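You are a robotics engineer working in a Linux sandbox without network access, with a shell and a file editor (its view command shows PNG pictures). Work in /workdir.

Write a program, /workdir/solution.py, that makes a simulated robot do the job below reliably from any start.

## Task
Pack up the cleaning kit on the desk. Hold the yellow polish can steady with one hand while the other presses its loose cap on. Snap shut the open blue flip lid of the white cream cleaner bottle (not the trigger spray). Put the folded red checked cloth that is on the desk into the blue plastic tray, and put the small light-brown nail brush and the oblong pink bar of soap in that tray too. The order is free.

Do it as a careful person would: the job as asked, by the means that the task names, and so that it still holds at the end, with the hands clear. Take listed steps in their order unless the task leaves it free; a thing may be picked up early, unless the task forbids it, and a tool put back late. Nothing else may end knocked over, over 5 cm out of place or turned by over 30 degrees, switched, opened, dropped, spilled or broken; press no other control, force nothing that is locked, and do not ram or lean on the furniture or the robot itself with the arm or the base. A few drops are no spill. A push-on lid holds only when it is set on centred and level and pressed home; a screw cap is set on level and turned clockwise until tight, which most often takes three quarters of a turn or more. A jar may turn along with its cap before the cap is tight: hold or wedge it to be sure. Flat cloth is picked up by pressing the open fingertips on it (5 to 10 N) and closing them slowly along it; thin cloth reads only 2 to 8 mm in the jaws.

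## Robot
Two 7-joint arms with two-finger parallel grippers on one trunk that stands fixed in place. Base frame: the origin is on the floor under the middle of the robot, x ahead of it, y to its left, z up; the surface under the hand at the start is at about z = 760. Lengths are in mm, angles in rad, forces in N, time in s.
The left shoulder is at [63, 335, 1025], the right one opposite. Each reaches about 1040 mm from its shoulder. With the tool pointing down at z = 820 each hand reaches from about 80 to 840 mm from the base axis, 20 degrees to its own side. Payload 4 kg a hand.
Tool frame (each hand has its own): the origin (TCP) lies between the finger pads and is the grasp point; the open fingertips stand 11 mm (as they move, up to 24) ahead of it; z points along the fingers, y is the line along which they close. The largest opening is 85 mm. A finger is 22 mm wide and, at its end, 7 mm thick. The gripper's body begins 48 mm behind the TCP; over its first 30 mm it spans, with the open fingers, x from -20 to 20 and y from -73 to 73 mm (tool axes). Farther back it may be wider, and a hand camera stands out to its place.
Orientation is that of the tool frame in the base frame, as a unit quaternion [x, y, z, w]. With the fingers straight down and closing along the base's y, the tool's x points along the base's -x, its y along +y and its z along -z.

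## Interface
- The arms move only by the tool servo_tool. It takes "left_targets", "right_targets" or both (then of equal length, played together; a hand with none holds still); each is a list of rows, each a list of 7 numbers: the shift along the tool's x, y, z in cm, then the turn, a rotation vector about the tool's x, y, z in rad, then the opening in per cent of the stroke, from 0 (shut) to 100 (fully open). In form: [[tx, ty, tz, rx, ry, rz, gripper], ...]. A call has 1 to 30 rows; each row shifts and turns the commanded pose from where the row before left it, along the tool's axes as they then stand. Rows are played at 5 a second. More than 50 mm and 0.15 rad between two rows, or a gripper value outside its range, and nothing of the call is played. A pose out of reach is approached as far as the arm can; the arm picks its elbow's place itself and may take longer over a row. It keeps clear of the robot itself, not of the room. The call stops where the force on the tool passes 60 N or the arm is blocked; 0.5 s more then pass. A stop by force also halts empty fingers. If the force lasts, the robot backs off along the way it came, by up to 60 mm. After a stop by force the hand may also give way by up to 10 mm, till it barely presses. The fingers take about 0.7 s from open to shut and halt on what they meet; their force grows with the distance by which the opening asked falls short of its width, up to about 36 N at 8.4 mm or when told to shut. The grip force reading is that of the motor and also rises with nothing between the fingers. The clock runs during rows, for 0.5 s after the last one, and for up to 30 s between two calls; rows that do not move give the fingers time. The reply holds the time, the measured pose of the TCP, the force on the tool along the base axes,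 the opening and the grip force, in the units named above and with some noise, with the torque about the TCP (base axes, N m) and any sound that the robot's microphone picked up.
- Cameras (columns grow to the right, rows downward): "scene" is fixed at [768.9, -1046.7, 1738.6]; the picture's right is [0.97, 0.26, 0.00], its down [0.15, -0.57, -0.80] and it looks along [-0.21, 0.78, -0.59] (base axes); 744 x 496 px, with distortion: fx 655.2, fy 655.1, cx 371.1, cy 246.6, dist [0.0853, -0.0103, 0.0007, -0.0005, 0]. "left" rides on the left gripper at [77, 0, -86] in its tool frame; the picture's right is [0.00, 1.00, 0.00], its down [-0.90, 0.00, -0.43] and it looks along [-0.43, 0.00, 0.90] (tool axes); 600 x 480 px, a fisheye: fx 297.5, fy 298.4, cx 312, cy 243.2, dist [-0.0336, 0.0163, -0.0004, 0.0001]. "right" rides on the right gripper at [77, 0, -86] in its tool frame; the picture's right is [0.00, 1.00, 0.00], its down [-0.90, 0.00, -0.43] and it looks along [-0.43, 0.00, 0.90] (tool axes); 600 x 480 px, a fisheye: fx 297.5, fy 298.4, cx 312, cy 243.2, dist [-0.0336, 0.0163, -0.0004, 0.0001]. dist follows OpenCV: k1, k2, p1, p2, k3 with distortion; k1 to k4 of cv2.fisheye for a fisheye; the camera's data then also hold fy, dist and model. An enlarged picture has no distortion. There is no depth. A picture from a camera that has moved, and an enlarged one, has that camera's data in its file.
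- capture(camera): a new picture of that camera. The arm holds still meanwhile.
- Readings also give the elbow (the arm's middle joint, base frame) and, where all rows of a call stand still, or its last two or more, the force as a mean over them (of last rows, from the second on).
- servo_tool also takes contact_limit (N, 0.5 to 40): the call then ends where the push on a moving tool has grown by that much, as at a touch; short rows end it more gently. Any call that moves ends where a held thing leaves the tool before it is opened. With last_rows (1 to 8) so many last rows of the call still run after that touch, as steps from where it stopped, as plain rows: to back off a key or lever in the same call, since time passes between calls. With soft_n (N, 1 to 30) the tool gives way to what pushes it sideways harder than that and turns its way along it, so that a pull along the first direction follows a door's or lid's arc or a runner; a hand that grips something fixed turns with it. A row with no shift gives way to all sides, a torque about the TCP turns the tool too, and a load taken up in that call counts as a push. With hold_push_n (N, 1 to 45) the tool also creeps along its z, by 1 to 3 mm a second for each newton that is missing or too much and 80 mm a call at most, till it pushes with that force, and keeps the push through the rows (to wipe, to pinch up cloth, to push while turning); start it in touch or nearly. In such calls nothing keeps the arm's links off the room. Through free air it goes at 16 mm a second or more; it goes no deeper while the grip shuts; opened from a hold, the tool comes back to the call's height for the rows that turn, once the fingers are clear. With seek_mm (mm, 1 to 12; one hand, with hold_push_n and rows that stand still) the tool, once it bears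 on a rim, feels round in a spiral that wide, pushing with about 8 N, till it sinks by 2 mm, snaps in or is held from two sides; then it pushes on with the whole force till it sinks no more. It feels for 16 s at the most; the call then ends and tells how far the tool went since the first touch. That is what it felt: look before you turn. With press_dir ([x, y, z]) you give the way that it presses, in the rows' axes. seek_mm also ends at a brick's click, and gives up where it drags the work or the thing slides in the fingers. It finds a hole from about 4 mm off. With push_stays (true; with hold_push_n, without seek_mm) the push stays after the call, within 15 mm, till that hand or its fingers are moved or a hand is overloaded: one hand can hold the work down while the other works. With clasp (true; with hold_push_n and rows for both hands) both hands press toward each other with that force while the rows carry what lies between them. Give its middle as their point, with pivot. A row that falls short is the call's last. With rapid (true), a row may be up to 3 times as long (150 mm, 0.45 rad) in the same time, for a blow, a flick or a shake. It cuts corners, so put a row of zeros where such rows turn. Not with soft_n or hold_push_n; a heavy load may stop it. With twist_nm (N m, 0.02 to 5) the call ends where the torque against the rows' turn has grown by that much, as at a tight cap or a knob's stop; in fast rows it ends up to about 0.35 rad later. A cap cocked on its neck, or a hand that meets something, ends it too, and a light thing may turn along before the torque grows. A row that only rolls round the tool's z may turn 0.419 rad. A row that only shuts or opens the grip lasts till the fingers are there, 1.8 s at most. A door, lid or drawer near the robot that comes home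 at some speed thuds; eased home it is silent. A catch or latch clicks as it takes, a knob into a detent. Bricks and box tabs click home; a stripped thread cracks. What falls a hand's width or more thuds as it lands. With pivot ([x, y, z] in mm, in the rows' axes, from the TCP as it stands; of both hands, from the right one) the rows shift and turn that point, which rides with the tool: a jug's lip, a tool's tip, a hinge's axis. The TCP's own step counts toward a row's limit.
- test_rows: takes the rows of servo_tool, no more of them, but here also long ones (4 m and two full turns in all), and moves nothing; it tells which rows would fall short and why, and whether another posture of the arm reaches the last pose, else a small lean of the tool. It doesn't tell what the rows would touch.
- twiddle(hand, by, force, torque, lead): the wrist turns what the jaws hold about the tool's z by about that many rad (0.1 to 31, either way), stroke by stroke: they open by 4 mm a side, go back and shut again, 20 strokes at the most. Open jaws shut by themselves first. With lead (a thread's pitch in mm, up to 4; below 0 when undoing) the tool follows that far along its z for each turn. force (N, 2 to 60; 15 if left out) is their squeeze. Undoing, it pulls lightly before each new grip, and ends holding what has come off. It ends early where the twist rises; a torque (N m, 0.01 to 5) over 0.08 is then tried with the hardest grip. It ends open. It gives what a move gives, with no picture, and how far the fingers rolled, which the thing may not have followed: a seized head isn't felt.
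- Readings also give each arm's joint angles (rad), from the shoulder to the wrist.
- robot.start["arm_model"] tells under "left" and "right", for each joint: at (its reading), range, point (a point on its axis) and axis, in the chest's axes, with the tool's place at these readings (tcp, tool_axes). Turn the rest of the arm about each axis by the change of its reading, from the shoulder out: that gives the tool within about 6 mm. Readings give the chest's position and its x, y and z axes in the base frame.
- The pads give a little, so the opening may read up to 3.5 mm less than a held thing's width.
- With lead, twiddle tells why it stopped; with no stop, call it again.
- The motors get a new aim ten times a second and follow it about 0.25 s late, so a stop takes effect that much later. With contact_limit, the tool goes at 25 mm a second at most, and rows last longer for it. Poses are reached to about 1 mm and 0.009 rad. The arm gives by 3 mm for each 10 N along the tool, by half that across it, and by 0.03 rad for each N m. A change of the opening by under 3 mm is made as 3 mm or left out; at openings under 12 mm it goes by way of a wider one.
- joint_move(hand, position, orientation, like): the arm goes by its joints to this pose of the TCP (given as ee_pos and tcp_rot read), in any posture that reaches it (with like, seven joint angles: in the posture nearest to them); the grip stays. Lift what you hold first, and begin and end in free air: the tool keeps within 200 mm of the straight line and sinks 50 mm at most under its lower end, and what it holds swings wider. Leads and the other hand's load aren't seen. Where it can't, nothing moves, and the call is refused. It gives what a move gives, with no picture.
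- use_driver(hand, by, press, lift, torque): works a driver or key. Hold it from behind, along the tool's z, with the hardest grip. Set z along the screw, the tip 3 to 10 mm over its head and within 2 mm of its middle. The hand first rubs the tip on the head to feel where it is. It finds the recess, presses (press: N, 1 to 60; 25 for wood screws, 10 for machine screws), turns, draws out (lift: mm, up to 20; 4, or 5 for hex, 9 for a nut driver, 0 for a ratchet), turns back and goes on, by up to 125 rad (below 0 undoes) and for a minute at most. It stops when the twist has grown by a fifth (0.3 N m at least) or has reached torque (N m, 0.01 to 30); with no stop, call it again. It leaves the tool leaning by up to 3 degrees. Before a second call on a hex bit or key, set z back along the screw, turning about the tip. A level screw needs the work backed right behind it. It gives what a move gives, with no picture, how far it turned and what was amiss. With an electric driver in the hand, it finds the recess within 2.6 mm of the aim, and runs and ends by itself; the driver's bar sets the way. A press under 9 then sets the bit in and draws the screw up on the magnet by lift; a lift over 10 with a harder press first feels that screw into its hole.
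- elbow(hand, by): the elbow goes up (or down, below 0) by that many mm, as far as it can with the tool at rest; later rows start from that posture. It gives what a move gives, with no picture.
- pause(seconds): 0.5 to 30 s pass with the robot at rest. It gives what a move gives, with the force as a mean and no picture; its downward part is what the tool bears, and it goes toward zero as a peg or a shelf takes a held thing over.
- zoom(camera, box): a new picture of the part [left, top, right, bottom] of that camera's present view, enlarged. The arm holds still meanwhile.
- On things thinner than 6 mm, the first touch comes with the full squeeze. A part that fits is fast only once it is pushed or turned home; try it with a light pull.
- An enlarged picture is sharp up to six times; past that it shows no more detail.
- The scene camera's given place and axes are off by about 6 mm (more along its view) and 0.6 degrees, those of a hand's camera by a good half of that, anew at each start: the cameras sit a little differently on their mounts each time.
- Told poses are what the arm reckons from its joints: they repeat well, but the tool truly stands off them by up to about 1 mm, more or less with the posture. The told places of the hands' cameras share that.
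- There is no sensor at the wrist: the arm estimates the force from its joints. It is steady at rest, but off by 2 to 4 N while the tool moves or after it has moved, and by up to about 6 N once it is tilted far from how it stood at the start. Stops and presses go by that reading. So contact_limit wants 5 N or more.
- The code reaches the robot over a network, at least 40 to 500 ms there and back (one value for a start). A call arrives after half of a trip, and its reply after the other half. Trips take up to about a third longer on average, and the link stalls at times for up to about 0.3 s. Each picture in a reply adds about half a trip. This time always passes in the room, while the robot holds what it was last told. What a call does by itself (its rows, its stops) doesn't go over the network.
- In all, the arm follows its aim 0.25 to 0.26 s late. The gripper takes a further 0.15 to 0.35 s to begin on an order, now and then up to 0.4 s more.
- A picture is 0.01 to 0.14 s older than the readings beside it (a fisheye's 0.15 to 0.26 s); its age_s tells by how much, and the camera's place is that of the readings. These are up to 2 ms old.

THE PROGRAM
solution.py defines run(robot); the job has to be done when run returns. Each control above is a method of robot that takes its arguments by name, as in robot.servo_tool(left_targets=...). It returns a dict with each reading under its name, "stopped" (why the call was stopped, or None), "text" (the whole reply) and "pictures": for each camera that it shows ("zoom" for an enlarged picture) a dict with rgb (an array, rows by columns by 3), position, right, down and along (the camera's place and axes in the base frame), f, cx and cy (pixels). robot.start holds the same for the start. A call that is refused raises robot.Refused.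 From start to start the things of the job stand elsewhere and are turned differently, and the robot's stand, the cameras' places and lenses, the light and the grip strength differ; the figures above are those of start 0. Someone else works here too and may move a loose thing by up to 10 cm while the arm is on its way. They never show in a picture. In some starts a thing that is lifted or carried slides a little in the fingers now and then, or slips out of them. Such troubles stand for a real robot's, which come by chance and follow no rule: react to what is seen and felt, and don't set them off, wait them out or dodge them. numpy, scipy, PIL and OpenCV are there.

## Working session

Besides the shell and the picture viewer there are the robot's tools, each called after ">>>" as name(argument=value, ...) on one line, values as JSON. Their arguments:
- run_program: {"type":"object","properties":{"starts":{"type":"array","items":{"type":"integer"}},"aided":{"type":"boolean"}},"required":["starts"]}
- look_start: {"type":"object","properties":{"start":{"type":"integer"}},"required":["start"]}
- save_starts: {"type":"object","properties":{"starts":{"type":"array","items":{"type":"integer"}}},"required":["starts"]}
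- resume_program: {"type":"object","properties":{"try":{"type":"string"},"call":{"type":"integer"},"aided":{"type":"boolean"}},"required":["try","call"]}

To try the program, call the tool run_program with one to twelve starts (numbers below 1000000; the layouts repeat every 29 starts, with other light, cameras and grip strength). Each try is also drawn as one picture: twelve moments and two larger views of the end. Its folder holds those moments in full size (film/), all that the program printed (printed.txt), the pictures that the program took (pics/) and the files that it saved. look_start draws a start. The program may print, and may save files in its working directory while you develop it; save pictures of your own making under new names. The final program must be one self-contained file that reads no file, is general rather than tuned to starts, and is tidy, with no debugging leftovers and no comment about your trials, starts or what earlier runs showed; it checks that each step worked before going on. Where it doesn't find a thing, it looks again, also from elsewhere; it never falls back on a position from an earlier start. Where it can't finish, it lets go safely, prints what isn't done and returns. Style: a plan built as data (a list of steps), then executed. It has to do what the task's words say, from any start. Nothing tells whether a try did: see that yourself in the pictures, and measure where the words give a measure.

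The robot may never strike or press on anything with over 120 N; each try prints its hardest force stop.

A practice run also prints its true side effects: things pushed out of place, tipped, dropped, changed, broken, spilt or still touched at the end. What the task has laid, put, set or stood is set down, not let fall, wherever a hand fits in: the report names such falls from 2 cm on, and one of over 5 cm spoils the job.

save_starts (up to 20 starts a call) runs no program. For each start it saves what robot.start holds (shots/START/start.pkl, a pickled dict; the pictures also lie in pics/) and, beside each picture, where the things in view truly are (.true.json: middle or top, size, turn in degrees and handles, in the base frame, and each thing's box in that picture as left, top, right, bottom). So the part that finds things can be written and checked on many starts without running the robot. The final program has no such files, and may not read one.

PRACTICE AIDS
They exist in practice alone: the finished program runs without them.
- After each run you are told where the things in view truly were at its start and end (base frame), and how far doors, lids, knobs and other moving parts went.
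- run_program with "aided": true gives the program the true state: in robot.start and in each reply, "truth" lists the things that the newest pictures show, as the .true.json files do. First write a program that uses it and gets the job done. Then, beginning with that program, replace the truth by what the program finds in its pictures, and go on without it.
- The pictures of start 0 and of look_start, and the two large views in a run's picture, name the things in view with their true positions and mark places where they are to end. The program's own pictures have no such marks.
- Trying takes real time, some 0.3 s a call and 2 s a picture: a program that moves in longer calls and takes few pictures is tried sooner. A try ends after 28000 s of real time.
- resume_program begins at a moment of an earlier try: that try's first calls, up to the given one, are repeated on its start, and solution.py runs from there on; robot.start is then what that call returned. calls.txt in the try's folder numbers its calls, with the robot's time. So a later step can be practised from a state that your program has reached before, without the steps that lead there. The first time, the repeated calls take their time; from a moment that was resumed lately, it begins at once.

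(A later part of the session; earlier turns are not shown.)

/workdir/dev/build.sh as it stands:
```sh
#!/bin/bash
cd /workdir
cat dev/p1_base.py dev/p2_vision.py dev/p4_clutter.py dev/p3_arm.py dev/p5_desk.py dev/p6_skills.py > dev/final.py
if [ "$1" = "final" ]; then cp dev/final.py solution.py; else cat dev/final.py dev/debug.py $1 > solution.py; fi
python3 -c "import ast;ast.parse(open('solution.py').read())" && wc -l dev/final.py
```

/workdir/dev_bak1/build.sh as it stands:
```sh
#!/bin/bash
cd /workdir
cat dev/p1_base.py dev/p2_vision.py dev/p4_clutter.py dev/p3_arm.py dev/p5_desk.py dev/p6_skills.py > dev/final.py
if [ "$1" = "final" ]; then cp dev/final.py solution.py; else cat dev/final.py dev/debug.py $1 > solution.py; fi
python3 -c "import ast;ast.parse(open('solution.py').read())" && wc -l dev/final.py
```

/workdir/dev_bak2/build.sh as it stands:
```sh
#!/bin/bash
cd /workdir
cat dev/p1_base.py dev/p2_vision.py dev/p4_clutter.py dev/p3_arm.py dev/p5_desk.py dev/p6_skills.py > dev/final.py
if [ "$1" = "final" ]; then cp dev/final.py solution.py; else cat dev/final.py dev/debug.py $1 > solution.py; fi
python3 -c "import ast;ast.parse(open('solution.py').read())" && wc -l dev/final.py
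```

```bash
cd /workdir && cat dev/p2_vision.py dev/p4_clutter.py
```

```text
# --------------------------------------------------------------------------- pictures

def between(x, low, high, soft):
    """1 well inside the range and 0 well outside it."""
    return np.clip(np.minimum(x - low, high - x) / soft + 0.5, 0, 1)


# A view's u and v are log(R/G) and log(B/G), less those of the desk in the same camera.
def pink(c):
    return (between(c.u - 0.08 * c.shade, 0.09 - 0.18 * c.clipped, 0.42, 0.05)
            * between(c.v - 0.35 * c.u + 0.11 * c.shade, 0.105, 0.3 + 0.05 * c.clipped, 0.03))


def red(c):
    return between(c.u, 0.02 - 0.07 * c.clipped, 1.6, 0.04) * between(c.v - 0.14 * c.u, 0.055, 0.175, 0.03)


def wood(c):
    return between(c.u + 0.2 * c.v, 0.04, 0.22, 0.03) * between(c.v, -0.62, -0.11, 0.06)


def yellow(c):
    return between(c.u + 0.1 * c.v, -0.18, 0.05, 0.04) * between(c.v, -9, -0.27, 0.2)


def deep_yellow(c):
    return between(c.u + 0.1 * c.v, -0.3, 0.07 + 0.3 * c.shade, 0.04) * between(c.v, -9, -0.55, 0.25)


def light_blue(c):
    return between(c.u, -1.0, -0.24, 0.08) * between(c.v + 0.55 * c.u, 0.0, 0.265, 0.04)


def dark_blue(c):
    return between(c.u, -2.5, -0.13, 0.05) * between(c.v + 0.4 * c.u + 0.6 * np.maximum(c.u + 0.33, 0), 0.335, 1.5, 0.05)


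def white(c):
    return between(c.u, -0.17, -0.035, 0.03) * between(c.v, 0.04, 0.25, 0.04)


def desk_brown(c):
    return between(c.u, -0.045, 0.06, 0.02) * between(c.v, -0.12, 0.06, 0.02)


COLOURS = {"tray": light_blue, "cloth": red, "soap": pink, "brush": wood, "can": yellow,
           "cap": deep_yellow, "bottle": dark_blue}
TALL = ("can", "cap", "bottle")         # things that may hide others
LOW = ("soap", "brush", "cap")          # things that the tray's walls may hide


class View:
    """A picture with its camera's geometry and its colour maps."""

    def __init__(self, picture, tint=None, balls=None, shift=0.0):
        self.origin = np.array(picture["position"], float) + shift
        self.axes = Rotation.from_matrix([picture["right"], picture["down"], picture["along"]]).as_matrix()
        self.focal = np.array([picture["f"], picture.get("fy", picture["f"])])
        self.centre = np.array([picture["cx"], picture["cy"]]) - 0.5
        self.fisheye = picture.get("model") == "fisheye"
        self.dist = np.array(picture.get("dist", np.zeros(5)), float)
        rgb = cv2.GaussianBlur(np.asarray(picture["rgb"], np.float32), (0, 0), 0.8) + 4
        self.light, self.yellowness = rgb.mean(axis=2), rgb[..., 1] - rgb[..., 2]
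        self.u, self.v = np.log(rgb[..., 0] / rgb[..., 1]), np.log(rgb[..., 2] / rgb[..., 1])
        self.tint = self.desk_tint() if tint is None else tint
        self.u -= self.tint[0]
        self.v -= self.tint[1]
        self.shade = np.clip(2.4 - 3 * self.light / self.tint[2], 0, 1)
        self.clipped = np.clip((rgb[..., 0] - 250) / 6, 0, 1)   # where the red is more than the camera can take
        self.glare = np.clip(5 * self.light / self.tint[2] - 6.3, self.clipped, 1)
        self.lit = np.clip((rgb.max(axis=2) - 17) / 9, 0, 1)
        self.open = self.lit * self.free_of(balls)
        self.maps = {}

    def project(self, points):
        q = (points - self.origin) @ self.axes.T
        k = self.dist
        if self.fisheye:
            r = np.hypot(q[..., :1], q[..., 1:2]) + 1e-9
            t = np.arctan2(r, q[..., 2:])
            flat = q[..., :2] / r * t * np.polyval([k[3], k[2], k[1], k[0], 1], t * t)
        else:
            flat = q[..., :2] / np.maximum(q[..., 2:], 1e-3)
            r2 = np.minimum((flat ** 2).sum(axis=-1, keepdims=True), 3)
            flat = flat * np.polyval([k[4], k[1], k[0], 1], r2)
        return flat * self.focal + self.centre

    def rays(self, pixels):
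        flat = (pixels - self.centre) / self.focal
        k = self.dist
        r = t = np.linalg.norm(flat, axis=-1, keepdims=True) + 1e-9
        for _ in range(6):
            t = r / np.polyval([k[3], k[2], k[1], k[0], 1] if self.fisheye else [k[4], k[1], k[0], 1], t * t)
        t = t if self.fisheye else np.arctan(t)
        return np.concatenate([flat / r * np.sin(t), np.cos(t)], axis=-1) @ self.axes

    def sample(self, image, points):
        """The image where a two-dimensional array of points shows; 0 beyond its edges."""
        return cv2.remap(image.astype(np.float32), self.project(points).astype(np.float32), None, cv2.INTER_LINEAR)

    def desk_tint(self):
        """The bare desk's u, v and brightness."""
        colours = self.sample(np.dstack([self.u, self.v, self.light]), level(DESK, (400, 900), (-600, 400), 10))
        colours = colours[(colours[..., 0] > 0) & (colours[..., 1] < 0) & (colours[..., 2] > 45)]
        return colours[np.linalg.norm((colours - np.median(colours, axis=0))[:, :2], axis=1) < 0.05].mean(axis=0)

    def free_of(self, balls):
        """1 where the picture is not covered by the balls (x, y, z, radius) that stand for the robot."""
        height, width = self.light.shape
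        if balls is None:
            return np.ones((height, width), np.float32)
        rays = self.rays(np.dstack(np.meshgrid(np.arange(1.5, width, 4), np.arange(1.5, height, 4))))
        offset = balls[:, :3] - self.origin
        far = np.linalg.norm(offset, axis=1)
        ahead = (far > balls[:, 3] + 25) & (offset @ self.axes[2] > 0)
        edge = np.sqrt(1 - ((balls[ahead, 3] + 1.5) / far[ahead]) ** 2)
        covered = (rays @ unit(offset[ahead]).T > edge).any(axis=-1)
        return cv2.resize(1 - covered.astype(np.float32), (width, height))

    def colour(self, test):
        if test not in self.maps:
            self.maps[test] = (test(self) * self.lit).astype(np.float32)
        return self.maps[test]

    def telling(self, test):
        """How far each pixel can tell whether this colour is there."""
        return np.maximum(self.open * (1 - 0.85 * self.glare), self.colour(test))


def level(z, xs, ys, step):
    """A level grid of points; its rows run along x."""
    x, y = np.meshgrid(np.arange(*xs, step), np.arange(*ys, step), indexing="ij")
    return np.dstack([x, y, np.full(x.shape, z)]).astype(float)


def mount_error(view, tool):
    """How far a hand's camera sits off its told place, in the tool's axes: the shift that best lays
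    the edges of the dark pads of the open fingers on the picture."""
    along = np.linspace(-22, 7, 8)
    edges = [((11, 44.3, z), (0, 1, 0)) for z in along] + [((-11, 42.7, z), (-1, 0, 0)) for z in along]
    edges += [((11, 50, z), (0, -1, 0)) for z in along[:4]] + [((x, 42.7, 11), (0, 0, 1)) for x in np.linspace(-8, 8, 6)]
    points, outward = np.swapaxes(np.vstack([edges, np.multiply(edges, [1, -1, 1])]), 0, 1)
    best = np.zeros(3)
    for step, count in ((1.2, 13), (0.25, 5)):
        shifts = best + step * np.column_stack(grid(*[np.arange(-count, count + 1)] * 3))
        inside, outside = (view.sample(np.log(view.light + 10), tool.carry(points + mm * outward) - (shifts @ tool.R.T)[:, None])
                           for mm in (-0.9, 0.9))
        best = shifts[np.argmax(np.tanh(outside - inside).mean(axis=1))]
    return best


def past_walls(others, feet, eye, spots):
    """Which lines of sight come down on the same side of the tray's walls as low things at these feet lie."""
    tray = next((other for other in others if other.kind == "tray"), None)
    if tray is None:
        return True
    length, width, height = tray.size
    rim = eye + (spots - eye) * (DESK + height - eye[2]) / np.minimum((spots - eye)[..., 2:], -0.01)
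    through = plan_distance(tray.local(rim), (length / 2, width / 2), tray.corner) < 0
    return through == (plan_distance(tray.local(feet), TRAY_FLOOR, 12) < 8)


class Window:
    """The part of a view round a thing, redrawn without distortion, to lay the thing's outline on."""
    PIXELS = 200

    def __init__(self, view, thing, others, slack):
        points = np.vstack([part for part, _ in coloured_parts(thing)])
        middle = points.mean(axis=0)
        self.origin, self.far = view.origin, np.linalg.norm(middle - view.origin)
        along = unit(unit(points - view.origin).mean(axis=0))
        across = unit(np.cross(view.axes[1], along))
        self.axes = np.array([across, np.cross(along, across), along])
        q = (points - view.origin) @ self.axes.T
        half = min(np.abs(q[:, :2] / np.maximum(q[:, 2:], 1)).max() + slack / self.far, 1.5)
        self.focal = self.PIXELS / 2 / half
        ticks = (np.arange(self.PIXELS) - self.PIXELS / 2) / self.focal
        spots = view.origin + np.dstack([*np.meshgrid(ticks, ticks), np.ones((self.PIXELS,) * 2)]) @ self.axes
        free = 1 - self.cover([other.shaped(SHAPES[other.kind]) for other in others if other.kind in TALL])
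        if thing.kind in LOW:
            free *= past_walls(others, thing.foot, view.origin, spots)
        seen = view.sample(view.open, spots) * free
        self.shows = view.sample(view.colour(COLOURS[thing.kind]), spots) * free
        pale = view.sample(view.colour(white), spots) * seen
        lacks = seen * (1 - self.shows) * (1 - 0.85 * view.sample(view.glare, spots))
        self.hits = np.dstack([self.shows, 0.5 * self.shows + 0.1 * pale, 0.5 * pale, self.shows])
        self.misses = np.dstack([lacks, 0.3 * lacks * (1 - pale), 0.5 * (seen - pale + self.shows), 0 * lacks])
        self.worth = self.hits - self.misses

    def paint(self, parts):
        image = np.zeros((self.PIXELS, self.PIXELS, 4), np.float32)
        for points, paint in parts:
            q = (points - self.origin) @ self.axes.T
            if q[:, 2].min() > 5:
                pixels = np.clip(q[:, :2] / q[:, 2:] * self.focal + self.PIXELS / 2, -2000, 2000)
                cv2.fillConvexPoly(image, cv2.convexHull(np.round(pixels * 16).astype(np.int32)), paint, shift=4)
        return image

    def cover(self, solids):
        return self.paint([(points, PLAIN) for points in solids])[..., 0]

    def match(self, parts):
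        """Area (mm2) of the outline that shows the colour, less the area that plainly does not."""
        return float(np.vdot(self.paint(parts), self.worth)) * (self.far / self.focal) ** 2

    def tally(self, parts):
        """For each paint, the area (mm2) that is as it should be, the area that is not, and the whole."""
        image, whole = self.paint(parts), self.cover([points for points, _ in parts])
        rim = cv2.distanceTransform((whole == 0).astype(np.uint8), cv2.DIST_L2, 3) < 12 * self.focal / self.far
        hits, misses = ((image * maps).sum(axis=(0, 1)) for maps in (self.hits, self.misses))
        areas = image.sum(axis=(0, 1))
        misses[0] += np.vdot(rim - whole, self.shows) * areas[0] / max(whole.sum(), 1)
        return np.array([hits, misses, areas]) * (self.far / self.focal) ** 2


# --------------------------------------------------------------------------- finding things

FREEDOMS = {"tray": "xyw", "soap": "xyw", "brush": "xyw", "can": "xy", "cap": "xy", "bottle": "xywl"}
STANCES = {"soap": [(1, 180)], "brush": [(1, 360), (2, 180)], "cap": [(1, 180)]}   # after a fall: quarter turns, yaws
LEVERS = {"tray": 130, "soap": 35, "brush": 35, "cap": 28, "bottle": 25}
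# Circles on which a thing shows these colours however it is turned: radius, height, and 1 if they face outward.
PROBES = {"tray": [(light_blue, 110, 50, 0)], "soap": [(pink, 15, 18, 0)], "brush": [(wood, 10, 26, 0)],
          "cap": [(deep_yellow, 15, 30, 0)], "bottle": [(dark_blue, 10, 200, 0), (white, 24, 165, 0)],
          "can": [(yellow, 28, 152, 1), (white, 12, 178, 0)]}
AGREEMENT = {"tray": 0.55, "soap": 0.7, "brush": 0.5, "can": 0.4, "cap": 0.6, "bottle": 0.55}


def nudged(thing, freedom, mm):
    """The thing shifted (x, y), turned (w) or with its lid swung (l)."""
    if freedom in "xy":
        return replace(thing, foot=thing.foot + mm * np.eye(3)["xy".index(freedom)])
    angle = mm / LEVERS[thing.kind]
    if freedom == "w":
        return replace(thing, yaw=thing.yaw + angle)
    return replace(thing, lid=float(np.clip(thing.lid + angle, 0, rad(150))))


def match(thing, windows):
    parts = coloured_parts(thing)
    return sum(window.match(parts) for window in windows)


def fitted(thing, windows, steps):
    """The pose near this one whose outline fits the windows best."""
    freedoms = "xyw" if thing.tipped else FREEDOMS[thing.kind]
    moves = [((f, sign),) for f in freedoms for sign in (1, -1)]
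    moves += [((f, s), (g, t)) for f, g in itertools.combinations(freedoms, 2) for s in (1, -1) for t in (1, -1)]
    best = match(thing, windows)
    for step in steps:
        for _ in range(25):
            for move in moves:
                trial = thing
                for freedom, sign in move:
                    trial = nudged(trial, freedom, sign * step)
                score = match(trial, windows)
                if score > best:
                    thing, best = trial, score
                    moves.insert(0, moves.pop(moves.index(move)))
                    break
            else:
                break
    return thing


def agreement(thing, windows):
    """How well the colours fill the outline and end there (0 to 1), and how much of it was seen."""
    hits, misses, areas = sum(window.tally(coloured_parts(thing)) for window in windows)
    one_view = areas / len(windows) + 1
    shares = hits / (hits + misses + 0.05 * one_view)
    quality = (shares[0] * shares[2]) ** 0.5 if thing.kind in ("can", "bottle") else shares[0]
    return quality, (hits[0] + misses[0]) / one_view[0]


def likely_places(kind, views, others, xs, ys):
    """Where on the desk the views show the kind's colours, the likeliest first."""
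    spots = level(DESK, xs, ys, 8)
    score = 1
    for test, radius, height, outward in PROBES[kind]:
        shows, seen = 0, 1.5
        for view in views:
            maps = np.dstack([view.colour(test), view.telling(test)])
            toward = unit(view.origin - spots - height * UP)
            unhidden = past_walls(others, spots, view.origin, spots + height * UP) if kind in LOW else 1
            for probe in ring(2 * radius, 2 * radius, radius, height)[::5]:
                weight = np.clip(2 * toward[..., :2] @ probe[:2] / radius - 0.3, 0, 1) if outward else unhidden
                layers = view.sample(maps, spots + probe)
                shows, seen = shows + weight * layers[..., 0], seen + weight * layers[..., 1]
        score = score * ndimage.gaussian_filter(shows / seen, 0.8) ** (1 / len(PROBES[kind]))
    peaks = (score == ndimage.maximum_filter(score, 7)) & (score > max(0.08, 0.4 * score.max()))
    return spots[peaks][np.argsort(-score[peaks])[:5]]


def first_guesses(kind, foot, fallen):
    """Groups of poses at this place; the best of each group is worth fitting."""
    if kind == "bottle":
        return [[Thing(kind, foot, rad(quarter + yaw), rad(lid)) for yaw in (-30, 0, 30) for lid in lids]
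                for quarter in (0, 90, 180, 270) for lids in ((0, 20), (55, 80, 110, 140))]
    stances = [(0, 1 if kind in ("can", "cap") else 180)] + (STANCES.get(kind, []) if fallen else [])
    return [[Thing(kind, foot, rad(yaw), tipped=tipped) for yaw in range(first, min(first + 90, yaws), 15)]
            for tipped, yaws in stances for first in range(0, yaws, 90)]


def find(kind, views, others=(), near=None, fallen=False):
    """The thing of this kind in the views, or None; with near, only round that earlier sighting."""
    xs, ys = ((250, 1080), (-620, 600)) if near is None else [(c - 150, c + 150) for c in near.foot[:2]]
    if kind == "cloth":
        return find_cloth(views, xs, ys)
    starts = [(first_guesses(kind, foot, fallen), 0) for foot in likely_places(kind, views, others, xs, ys)]
    if near is not None:
        starts.insert(0, ([[near]] + (first_guesses(kind, near.foot, fallen) if fallen else []), 0.15))
    best, highest = None, -np.inf
    for groups, credit in starts:
        windows = [Window(view, groups[0][0], others, 45) for view in views]
        guesses = [max(group, key=lambda t: match(t, windows)) for group in groups]
        thing = max((fitted(guess, windows, (10, 4)) for guess in guesses), key=lambda t: match(t, windows))
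        windows = [Window(view, thing, others, 20) for view in views]
        thing = fitted(thing, windows, (2, 0.7))
        quality, seen = agreement(thing, windows)
        score = match(thing, windows) if kind == "bottle" else quality + credit
        inside = xs[0] < thing.foot[0] < xs[1] and ys[0] < thing.foot[1] < ys[1]
        if inside and quality + credit > AGREEMENT[kind] and seen > 0.2 and score > highest:
            best, highest = thing, score
    return best


def yellow_edge(view, guess, begins):
    """The middle of the level circle near guess at which the can's band ends, or the cap begins, seen
    from the side.  The bearings of the two flanks give the axis, the front gives the height."""
    radius = 27.0
    under, way = view.origin * [1, 1, 0] + guess[2] * UP, (guess - view.origin) * [1, 1, 0]
    far = np.linalg.norm(way)
    turns, rises = np.arange(-0.7, 0.7, 0.002), np.linspace(*((1, 11) if begins else (-15, -3)), 16)
    fan = under + spin(2, turns) @ unit(way) * math.sqrt(far ** 2 - radius ** 2)
    slope = ndimage.gaussian_filter1d(view.sample(view.yellowness, fan + rises[:, None, None] * UP).mean(axis=0), 2, order=1)
    middles, ranges = (turns[:, None] + turns) / 2, radius / np.sin(np.maximum(turns - turns[:, None], 1e-3) / 2)
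    strength = np.sqrt(np.maximum(slope[:, None], 0) * np.maximum(-slope, 0))
    best = np.unravel_index(np.argmax(strength / (1 + (middles * far / 10) ** 2 + ((ranges - far) / 15) ** 2)), ranges.shape)
    if strength[best] < 1.5 or abs(ranges[best] - far) > 25:
        raise Trouble("the yellow outline is not clear")
    ahead, rises = spin(2, middles[best]) @ unit(way), np.arange(-14, 14, 0.25)
    axis = under + ranges[best] * ahead
    front = axis - radius * spin(2, rad(np.arange(-50, 51, 5))) @ ahead + rises[:, None, None] * UP
    slope = ndimage.gaussian_filter1d(view.sample(view.yellowness, front).mean(axis=1), 3, order=1)
    return axis + rises[np.argmax(slope if begins else -slope)] * UP


def find_cloth(views, xs, ys):
    """The largest patch of red and white checks."""
    step = 4
    spots = level(DESK + 12, xs, ys, step)
    shows = sum(view.sample(view.colour(red), spots) for view in views)
    seen = sum(view.sample(view.telling(red), spots) for view in views)
    mask = (ndimage.gaussian_filter(shows / (seen + 0.1), 1.2) > 0.4).astype(np.uint8)
    mask = cv2.morphologyEx(mask, cv2.MORPH_CLOSE, np.ones((3, 3)))
    mask = cv2.morphologyEx(mask, cv2.MORPH_OPEN, np.ones((4, 4)))
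    contours = cv2.findContours(mask, cv2.RETR_EXTERNAL, cv2.CHAIN_APPROX_NONE)[0]
    patch = max(contours, key=cv2.contourArea, default=None)
    if patch is None or cv2.contourArea(patch) * step ** 2 < 95 ** 2:
        return None
    middle, sides, angle = cv2.minAreaRect(spots[patch[:, 0, 1], patch[:, 0, 0], :2].astype(np.float32))
    return Thing("cloth", np.array([*middle, DESK]), rad(angle), extent=(*sides, SIZES["cloth"][2]))


class Clutter:
    """Whatever else stands on the desk, and the wall: what is left when every line of sight that
    ends on the bare desk is carved out of the room."""
    STEP, XS, YS, HEIGHT = 10, (200, 1250), (-800, 700), 300

    def __init__(self, views, things):
        bare, strange = [], []
        for view in views:
            known = np.zeros(view.light.shape, np.uint8)
            for thing in things:
                length, width, height = thing.size
                hull = [ring(length + 16, width + 16, thing.corner, z) for z in (0, height + 10)]
                cv2.fillConvexPoly(known, cv2.convexHull(view.project(thing.placed(np.vstack(hull))).astype(np.int32)), 1)
            bare.append(view.colour(desk_brown) * view.open)
            strange.append((view.open - bare[-1]) * (1 - known))

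        def shown(maps, height):
            spots = level(DESK + height, self.XS, self.YS, self.STEP)
            return np.array([view.sample(image, spots) > 0.6 for view, image in zip(views, maps)])

        top = ndimage.binary_opening(shown(bare, 0).sum(axis=0) >= 2, iterations=2)
        labels = ndimage.label(top)[0]
        top = labels == np.argmax(np.bincount(labels[top]))
        desk = np.zeros(top.shape, np.uint8)
        cv2.fillConvexPoly(desk, cv2.convexHull(np.argwhere(top)[:, ::-1].astype(np.int32)), 1)
        self.inland = ndimage.distance_transform_edt(desk, self.STEP)
        standing = ndimage.binary_opening((self.inland > 20) & (shown(strange, 8).sum(axis=0) >= 2), np.ones((2, 2)))
        solid = np.zeros(top.shape + (45,), bool)
        for layer in range(self.HEIGHT // self.STEP):
            standing &= ~shown(bare, self.STEP * layer + 8).any(axis=0)
            solid[..., layer] = standing
        solid[np.flatnonzero(desk.any(axis=1))[-1] + 1:] = True
        self.field = ndimage.distance_transform_edt(~solid, self.STEP) - self.STEP / 2

    def look_up(self, table, points):
        cells = (points - [self.XS[0], self.YS[0], DESK + self.STEP / 2]) / self.STEP
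        return ndimage.map_coordinates(table, np.moveaxis(cells, -1, 0)[:table.ndim], order=1, mode="nearest")

    def distance(self, points):
        return self.look_up(self.field, points)

    def edge_distance(self, points):
        """How far points lie in from the desk's edges."""
        return self.look_up(self.inland, points)
```

```bash
cd /workdir && cat dev/slide.py dev/debug.py && ls runs | tail -8 && grep -n "TROUBLE\|clear way" runs/021_start59/log.txt | head -20; dev/build.sh
```

```text
# ---- DEV: as if the cap had slid and tilted in the fingers
import random
_cp=capping
def capping(desk,side,can,balls):
    c,pick,seat=_cp(desk,side,can,balls)
    if pick is None: return c,pick,seat
    s=_S.setdefault('sign',random.choice([-1,1])); h,p=seat.attitude()
    return c,pick.raised(9),Pose(seat.p,facing(h,p+s*rad(9)))


# ---- DEV ONLY
import re, pickle, time, traceback
_NAMES=dict(can='furniture polish can',cap='lid',bottle='cream cleaner',cloth='checked cloth',tray='blue plastic tray',brush='nail brush',soap='bar of soap')
_T={}; _LOG=[]; _VIEWS=[]; _S={'n':0,'t':0}
def _log(*a): _LOG.append(' '.join(str(x) for x in a))
def _r(v,n=0): return str(np.round(np.asarray(v,float),n).tolist()).replace('.0,',',').replace('.0]',']').replace(' ','')
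def _inhand(h,P):
    k=_S['desk'].arms[h].held if 'desk' in _S else None; t=k and _T.get(_NAMES[k])
    return f"[{k} {_r((np.array(t['centre'])-P.p)@P.R)} t{t.get('tilt')}]" if t and t['n']==_S['n'] else ''
class _Spy:
    def __init__(s,r): s._r=r; s.start=r.start; s.Refused=r.Refused
    def __getattr__(s,name):
        f=getattr(s._r,name)
        def g(**k):
            r=f(**k); _S['n']+=1
            if name=='capture': _S['pic']=r['pictures'][k['camera']]
            held=[_NAMES[a.held] for a in _S['desk'].arms.values() if a.held] if 'desk' in _S else []
            for t in [t for t in r.get('truth') or [] if t['name'] in _NAMES.values() and t.get('centre',[0,0])[1]>-650]:
                o=_T.get(t['name']); _T[t['name']]=dict(t,n=_S['n'])
                if o and 'centre' in t and t['name'] not in held and np.linalg.norm(np.subtract(o['centre'],t['centre']))>6: _log(f"   JUMP#{o['n']}-{_S['n']}",t['name'],_r(o['centre']),_r(t['centre']),o.get('yaw'),t.get('yaw'),t.get('tilt'))
            h=k.get('hand') or k.get('camera') or ('left' if 'left_targets' in k else 'right')
            if r.get('stopped'): r['stopped']=re.sub(r'stopped in row (\d+) \(\w+ hand\): ',r'r\1 ',r['stopped']).split('; the commanded')[0]
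            if h+'_ee_pos' in r:
                _S['t']=r['clock']; P=Pose(np.array(r[h+'_ee_pos']),Rotation.from_quat(r[h+'_tcp_rot']).as_matrix())
                o={a:b for a,b in k.items() if a in('contact_limit','hold_push_n')}
                _log(f"#{_S['n']} t{r['clock']:.0f} {h[0]} {'swing' if name=='joint_move' else len(k.get(h+'_targets',[]))}",*o.values(),_r(P.p,1),_r(np.degrees(P.attitude())),'F'+_r(r[h+'_force']),f"w{r[h+'_width']}",'J'+_r(r[h+'_joint angles'][2:],1),
                     ('STOP '+r['stopped'][:110].replace('the force on the tool changed by as much as was asked','touch')) if r['stopped'] else '',('HEARD '+str(r['heard'])) if r.get('heard') else '',_inhand(h,P))
            return r
        return g
def _tr(k):
    t=_T.get(_NAMES[k]); return t and {a:b for a,b in t.items() if a in('centre','yaw','tilt','foot_top_z','n')}
_note=Desk.note
def _note2(self,kind,views,near=None):
    others=[e for e in self.things.values() if e.kind!=kind]; t=_note(self,kind,views,near); tr=_T.get(_NAMES[kind]); e=''
    if t and tr:
        e='err'+_r(t.foot[:2]-np.array(tr['centre'][:2]))+' %.0fd'%wrapped(np.degrees(t.yaw)-tr.get('yaw',0)-(90 if kind in('tray','bottle') else 0),360 if kind=='bottle' else 180)*(kind not in('can','cap','cloth'))+f" z{tr['centre'][2]:.0f} tilt{tr.get('tilt')}"
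    q='' if not t else _r(t.size) if kind=='cloth' else 'q%.2f'%agreement(t,[Window(v,t,others,20) for v in views])[0]
    _log(f"   see#{_S['n']}",kind,len(views),_r(t.foot[:2]) if t else f'NONE {_tr(kind)}',f'{np.degrees(t.yaw):.0f}' if t else '',f'lid{np.degrees(t.lid):.0f}' if t and kind=='bottle' else f'tip{t.tipped}' if t and t.tipped else '',q,e); return t
Desk.note=_note2
_lk=Desk.look
def _look(self,arm):
    first=arm.mount is None; view=_lk(self,arm); picture=_S['pic']; balls=np.vstack([e.balls() for e in self.arms.values()])
    if first: _log('   mount',arm.side,_r(arm.mount,1))
    _VIEWS.append(dict(n=_S['n'],side=arm.side,shift=arm.pose.R@arm.mount,picture={a:b for a,b in picture.items() if a!='rgb'},jpg=cv2.imencode('.png',picture['rgb'])[1],tint=view.tint,balls=balls,truth=dict(_T),things={k:(t.foot,t.yaw,t.lid,t.extent,t.tipped) for k,t in self.things.items()},poses={s:(a.pose.p,a.pose.R) for s,a in self.arms.items()}))
    return view
Desk.look=_look
_ye=yellow_edge
def yellow_edge(view,guess,begins):
    r=_ye(view,guess,begins); t=_tr('cap' if begins else 'can')
    _log('   edge','cap' if begins else 'can',_r(r,1),'err',t and _r(r-[*t['centre'][:2],t['foot_top_z'][0]+(0 if begins else 160)],1)); return r
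_attempt=attempt
def attempt(desk,action,subject):
    _S['desk']=desk; _log('==',action.__name__,getattr(subject,'what',None) or subject.side,f'cpu{time.process_time():.0f}')
    def a(d,s):
        try: action(d,s)
        except (Trouble,desk.robot.Refused) as e: _log('TROUBLE',e); print(f"#{_S['n']}",end=' '); raise
    return _attempt(desk,a,subject)
_run=run
def run(robot):
    try: _run(_Spy(robot))
    except Exception: _log(traceback.format_exc()); raise
    finally:
        open('log.txt','w').write('\n'.join(_LOG)+'\n'); pickle.dump(_VIEWS,open('views.pkl','wb'))
_play=Arm.play
def _play2(self,rows,**o):
    start,w0=self.pose,self.width; r=_play(self,rows,**o); desk=_S.get('desk')
    if desk and desk.clutter:
        P=[start]
        for row in ([] if r else rows): q=P[-1]; P.append(Pose(q.p+q.R@np.array(row[:3])*10,q.R@Rotation.from_rotvec(row[3:6]).as_matrix()))
        P.append(self.pose); P=Pose(np.array([q.p for q in P]),np.array([q.R for q in P]))
        B=arm_balls(self.side,P,min(max(w0,self.width),85)); B[-1]=arm_balls(self.side,self.pose,min(self.width,85),None,self.elbow); nf=np.r_[hand_balls(85)[:,2]<-60,np.ones(12,bool)]
        G={k:(distance(t,B[...,:3])-B[...,3]) for k,t in desk.things.items() if k!='cloth'}; G['clutter']=desk.clutter.distance(B[...,:3])-B[...,3]
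        ob=desk.other(self).balls(); G['arm']=(cdist(B[...,:3].reshape(-1,3),ob[:,:3])-ob[:,3]).min(1).reshape(B.shape[:2])-B[...,3]
        for k,g in G.items():
            if k in _S.get('needs',()) and k!='tray' or k==self.held: g=np.where(nf,g,99)
            if g.min()<9: _log(f"   NEAR#{_S['n']}",self.side[0],k,f'{g.min():.0f} ball{np.argmin(g.min(0))}')
    return r
Arm.play=_play2
_co=carry_out
def carry_out(desk,step): _S['needs']=step.needs; _co(desk,step)
020_start46
020_start47
020_start48
020_start58
021_start59
021_start60
021_start61
021_start62
36:TROUBLE the right hand was stopped: r3 the held thing left the tool
139:TROUBLE there is no clear way for the right hand
193:TROUBLE there is no clear way for the right hand
246:TROUBLE there is no clear way for the right hand
1672 dev/final.py
```

```bash
cd /workdir && sed -n 20,45p runs/021_start59/log.txt | cut -c1-190; echo ...; sed -n 105,150p runs/021_start59/log.txt | cut -c1-190; echo; grep -n -B12 "clear way" runs/021_start61/log.txt | head -30 | cut -c1-190
```

```text
   see#13 can 1 [807,69] 0  q0.87 err[10,-2] z857 tilt0
   edge can [800.2,70,920.8] err [3.2,-1,0.8]
#14 t54 l 12 14 [742,77.6,883.6] [-7,85] F[-1,1,-1] w85.2 J[-0.1,1.9,-0.4,-1.3,0.2]   
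   see#15 can 1 [804,69] 0  q0.89 err[7,-2] z857 tilt0
   edge can [796.7,70.6,921.5] err [-0.3,-0.4,1.5]
#16 t57 l 12 14 [796.4,70.5,877.1] [-7,85] F[-2,2,-1] w85.2 J[-0.1,1.7,-0.3,-1.2,0.2]   
#17 t59 l 2 [796.3,70.6,877.6] [-7,85] F[-2,2,-0] w55.9 J[-0.1,1.7,-0.3,-1.2,0.2]   
#18 t62 l 10 [706.5,70.5,884.6] [-7,85] F[-1,1,-3] w55.9 J[-0.2,2,-0.4,-1.4,0.2]   [can [-20,-1,2] t0]
#19 t64 l 6 6 [706.4,70,877.6] [-7,85] F[-1,1,0] w55.9 J[-0.2,1.9,-0.4,-1.4,0.2] STOP r5 touch  [can [-19,-0,2] t0]
#20 t68 r 15 [768.6,-138.7,885.7] [-0,22] F[1,-1,-1] w85.2 J[-0.1,1,0.2,0.9,-0.4]   
   see#21 cap 1 [802,-140] 0  q0.92 err[2,0] z786 tilt0
#22 t71 r 9 14 [785.1,-139.9,844.6] [0,22] F[1,-0,0] w85.2 J[-0.1,1,0.2,0.8,-0.4]   
   see#23 cap 1 [802,-141] 0  q0.89 err[2,-1] z786 tilt0
#24 t74 r 9 14 [802.2,-140.8,803.1] [-0,22] F[-0,-0,1] w85.2 J[-0.1,0.9,0.2,0.8,-0.4]   
#25 t76 r 2 [802.4,-140.7,804] [0,22] F[0,-0,3] w52.4 J[-0.1,0.9,0.2,0.8,-0.4]   
#26 t78 r 3 [801.9,-140.8,848.4] [-0,22] F[0,-1,0] w43.2 J[-0.1,0.9,0.2,0.9,-0.4] STOP r3 the held thing left the tool  [cap [23,-12,74] t91]
TROUBLE the right hand was stopped: r3 the held thing left the tool
== let_go right cpu11
#27 t79 r 2 [801.9,-140.4,848.7] [-0,22] F[0,-1,-0] w84.8 J[-0.1,0.9,0.2,0.9,-0.4]   [cap [18,-11,73] t90]
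== let_go left cpu11
#28 t81 l 2 [706.2,70,877.7] [-7,85] F[-1,2,0] w85.2 J[-0.2,1.9,-0.4,-1.4,0.2]   [can [-21,-0,3] t0]
#29 t83 l 9 [588.1,85.3,888.4] [-7,85] F[0,0,-2] w85.2 J[-0.2,2.3,-0.6,-1.8,0.1]   
== carry_out press the cap on the can cpu11
#30 t87 l 12 [700.2,379.1,1129] [4,88] F[-1,1,-1] w85.2 J[0,2.2,0,-1,-0]   
#31 t96 l swing [540.1,479.9,1129.5] [-5,14] F[1,-0,-0] w85.2 J[-0,1.3,-0.1,1.4,0.5]   
#32 t100 r 17 [540.4,-479.4,1130.8] [5,14] F[0,0,1] w84.8 J[-0.2,1.3,-0,1.4,0.4]   
...
#95 t237 r 10 14 [457,-370.9,789.5] [-98,-45] F[1,-2,3] w85.2 J[-0.4,1.8,-0.6,0.9,-0.7]   
#96 t240 r 2 [457,-370.9,789.9] [-98,-45] F[1,-2,3] w52.0 J[-0.4,1.9,-0.6,0.9,-0.7]   
#97 t241 r 3 [456.7,-370.4,834.6] [-98,-45] F[1,-1,1] w52.0 J[-0.4,1.8,-0.6,0.9,-0.7]   [cap [-1,-1,4] t90]
#98 t244 r 11 [460.4,-359.8,834.9] [-100,30] F[2,0,-0] w52.0 J[0.4,1.9,0.3,0.9,-2.2]   [cap [-1,0,4] t15]
#99 t248 r 18 6 [460.4,-360.2,795.7] [-100,30] F[1,2,2] w52.0 J[0.4,1.9,0.3,0.8,-2.2] STOP r16 touch  [cap [-1,0,4] t15]
#100 t250 r 2 [460.6,-360.2,795.7] [-100,30] F[1,2,1] w85.2 J[0.4,1.9,0.3,0.8,-2.2]   [cap [-12,0,4] t0]
#101 t252 r 6 [468,-315.7,873.9] [-100,30] F[1,2,-1] w85.2 J[0.4,1.8,0.3,1,-2.2]   
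#102 t256 r 15 [378.2,-470.2,899.6] [-4,12] F[1,-1,1] w85.2 J[-0.7,2.2,0.2,0.5,0.2]   
#104 t258 r 4 [384.9,-354.7,897.3] [-4,12] F[-0,-1,1] w85.2 J[-0.6,2.3,0.3,0.5,-0.3]   
#106 t260 r 4 [394.4,-240,898.3] [-4,12] F[0,-2,0] w85.2 J[-0.6,2.2,0.4,0.6,-0.8]   
   see#107 cap 3 [463,-351] -10  q0.87 err[1,1] z786 tilt0
#108 t263 r 4 [462.9,-352.8,896.5] [0,0] F[0,-0,1] w85.2 J[-0.6,1.9,0.4,0.9,-0.3]   
#109 t265 r 2 [462.7,-352.5,896.4] [0,0] F[0,-0,1] w0.0 J[-0.6,1.9,0.4,0.9,-0.3]   
#110 t270 r 24 6 [463.8,-351.6,835] [0,0] F[1,0,4] w0.0 J[-0.6,1.9,0.5,0.7,-0.4] STOP r24 touch  
#111 t272 r 5 [462.8,-351.6,900.3] [0,0] F[0,-2,-0] w0.0 J[-0.6,1.9,0.4,0.9,-0.3]   
#112 t274 r 2 [462.8,-351.6,900] [0,0] F[1,-2,-0] w85.2 J[-0.6,1.9,0.4,0.9,-0.3]   
#113 t277 r 8 [539.8,-480.1,1129.8] [5,14] F[1,-1,-0] w85.2 J[-0.7,1.3,0.2,1.4,0.2]   
#114 t280 r swing [540.2,-479.9,1129.6] [5,14] F[2,-0,0] w85.2 J[-0,1.3,-0.1,1.4,0.5]   
#115 t288 l swing [699.6,379.6,1130.3] [4,88] F[-1,1,-3] w85.2 J[0,2.2,0,-1,-0]   
#116 t292 l 12 [590.7,93.2,888.3] [-10,85] F[-0,2,-1] w85.2 J[-0.2,2.3,-0.5,-1.8,0.1]   
   see#117 can 1 [716,66] 0  q0.87 err[10,-4] z857 tilt0
   edge can [707.7,69.7,921.2] err [0.7,-0.3,1.2]
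#118 t295 l 12 14 [650.1,80.1,883.6] [-10,85] F[-2,2,-2] w85.2 J[-0.2,2.1,-0.4,-1.6,0.1]   
   see#119 can 1 [713,68] 0  q0.89 err[6,-2] z857 tilt0
   edge can [705.6,70.1,921.5] err [-1.4,0.1,1.5]
#120 t299 l 12 14 [704.8,69.7,876.7] [-10,85] F[-2,2,-1] w85.2 J[-0.2,2,-0.3,-1.5,0.2]   
#121 t301 l 2 [704.5,69.9,877.1] [-10,85] F[-2,1,-1] w55.9 J[-0.2,2,-0.3,-1.5,0.2]   
#122 t305 r 14 [461.9,-317,886.8] [-90,22] F[1,1,1] w85.2 J[0.5,1.9,0.2,0.9,-1.9]   
   see#123 cap 1 [463,-352] -10  q0.67 err[1,0] z786 tilt0
#124 t308 r 10 14 [462.6,-335.5,844.2] [-90,22] F[2,1,1] w85.2 J[0.5,1.9,0.2,0.7,-1.9]   
   see#125 cap 1 [463,-352] -10  q0.78 err[1,0] z786 tilt0
#126 t311 r 9 14 [462.7,-351.9,803.8] [-90,22] F[0,0,2] w85.2 J[0.5,2,0.2,0.6,-1.9]   
#127 t313 r 2 [462.7,-351.8,805] [-90,22] F[-0,1,4] w52.4 J[0.5,2,0.2,0.6,-1.9]   
#128 t314 r 3 [463,-352.6,849.7] [-90,22] F[0,1,-1] w52.9 J[0.5,1.9,0.2,0.7,-1.8]   [cap [-8,0,17] t0]
TROUBLE there is no clear way for the right hand
== let_go right cpu38
== put_back right cpu38
#129 t319 r 19 6 [462.8,-352.4,804.8] [-90,22] F[-0,2,0] w52.9 J[0.5,2,0.2,0.6,-1.9] STOP r18 touch  [cap [-7,-0,17] t0]
#130 t320 r 2 [462.8,-352.4,804.8] [-90,22] F[0,1,0] w73.3 J[0.5,2,0.2,0.6,-1.9]   [cap [-7,-0,17] t0]
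#131 t322 r 5 [462.9,-352.3,875.3] [-90,22] F[1,0,-1] w73.3 J[0.5,1.9,0.2,0.8,-1.8]   
#132 t324 r 2 [463,-352.3,875.2] [-90,22] F[1,1,-1] w85.2 J[0.5,1.9,0.2,0.8,-1.8]   
== let_go left cpu38
#133 t325 l 2 [704.4,69.9,877] [-10,85] F[-2,1,-1] w85.2 J[-0.2,2,-0.3,-1.5,0.2]   [can [-20,-1,4] t0]
#134 t328 l 9 [587.4,90.7,887.9] [-10,85] F[-0,2,-1] w85.2 J[-0.2,2.3,-0.5,-1.8,0]   
== carry_out press the cap on the can cpu38
#135 t331 l 12 [699,380.4,1129.3] [4,88] F[0,-0,-1] w85.2 J[0,2.2,0,-1,-0]   

22-#14 t49 l 13 14 [792,-70.8,882.5] [-42,85] F[-0,1,4] w85.0 J[-0.2,1.5,0.5,-1,-0.1]   
23-   see#15 can 1 [839,-116] 0  q0.88 err[5,-7] z857 tilt0
24-   edge can [833,-109.1,922] err [-1,-0.1,2]
25-#16 t52 l 12 14 [832.6,-109.4,877.9] [-42,85] F[1,3,4] w85.0 J[-0.2,1.2,0.5,-0.8,-0.1]   
26-#17 t55 l 2 [832.7,-109.6,878.4] [-42,85] F[1,3,3] w56.3 J[-0.2,1.2,0.5,-0.8,-0.1]   
27-#18 t59 r 13 [725.5,-230.8,880.2] [60,31] F[1,-1,1] w85.0 J[-0.6,1.2,0,0.8,1.1]   
28-   see#19 cap 1 [751,-191] 0  q0.85 err[1,-1] z786 tilt0
29-#20 t62 r 10 14 [738.4,-210.3,840.3] [60,31] F[1,-1,1] w85.0 J[-0.6,1.2,0,0.7,1.1]   
30-   see#21 cap 1 [750,-190] 0  q0.84 err[0,0] z786 tilt0
31-#22 t64 r 9 14 [750.8,-189.7,803.2] [60,31] F[1,-2,2] w85.0 J[-0.6,1.2,0,0.7,1.1]   
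32-#23 t66 r 2 [750.2,-190,804.1] [60,31] F[2,-1,4] w52.8 J[-0.6,1.2,0,0.7,1.1]   
33-#24 t68 r 3 [750.9,-190.3,848.1] [60,31] F[0,-1,-1] w52.8 J[-0.6,1.1,0,0.8,1]   [cap [-9,-0,16] t0]
34:TROUBLE there is no clear way for the right hand
--
76-#60 t162 l 13 14 [788.9,-72.9,881.3] [-42,85] F[0,2,5] w85.0 J[-0.2,1.5,0.5,-1,-0.1]   
77-   see#61 can 1 [837,-116] 0  q0.88 err[4,-6] z857 tilt0
78-   edge can [832.6,-111.3,921.2] err [-0.4,-1.3,1.2]
79-#62 t165 l 12 14 [833,-111.3,877.9] [-42,85] F[1,4,4] w85.0 J[-0.2,1.2,0.5,-0.8,-0.1]   
80-#63 t167 l 2 [833.2,-111.3,878.2] [-42,85] F[0,4,4] w56.3 J[-0.2,1.2,0.5,-0.8,-0.1]   
81-#64 t171 r 13 [726.2,-231.1,880.7] [60,31] F[2,-2,0] w85.0 J[-0.7,1.2,0.1,0.8,1]   
82-   see#65 cap 1 [751,-191] 0  q0.88 err[-0,-0] z786 tilt0
83-#66 t174 r 10 14 [738.9,-211.1,841.3] [60,31] F[0,-1,1] w85.0 J[-0.7,1.2,0.1,0.7,1]   
84-   see#67 cap 1 [751,-190] 0  q0.85 err[-0,1] z786 tilt0
85-#68 t177 r 10 14 [750.8,-190,803.9] [60,31] F[1,-2,1] w85.0 J[-0.6,1.2,0.1,0.7,1]   
86-#69 t179 r 2 [750.4,-190,804.3] [60,31] F[1,-2,1] w52.8 J[-0.6,1.2,0.1,0.7,1]   
87-#70 t180 r 3 [750,-190.5,848.8] [60,31] F[1,-0,-0] w52.8 J[-0.6,1.1,0.1,0.8,1]   [cap [-9,0,15] t0]
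88:TROUBLE there is no clear way for the right hand
--
131-#107 t275 l 12 14 [788.8,-71.4,883.6] [-42,85] F[1,1,4] w85.0 J[-0.2,1.5,0.5,-1,-0.1]   
132-   see#108 can 1 [838,-117] 0  q0.87 err[5,-7] z857 tilt0
```

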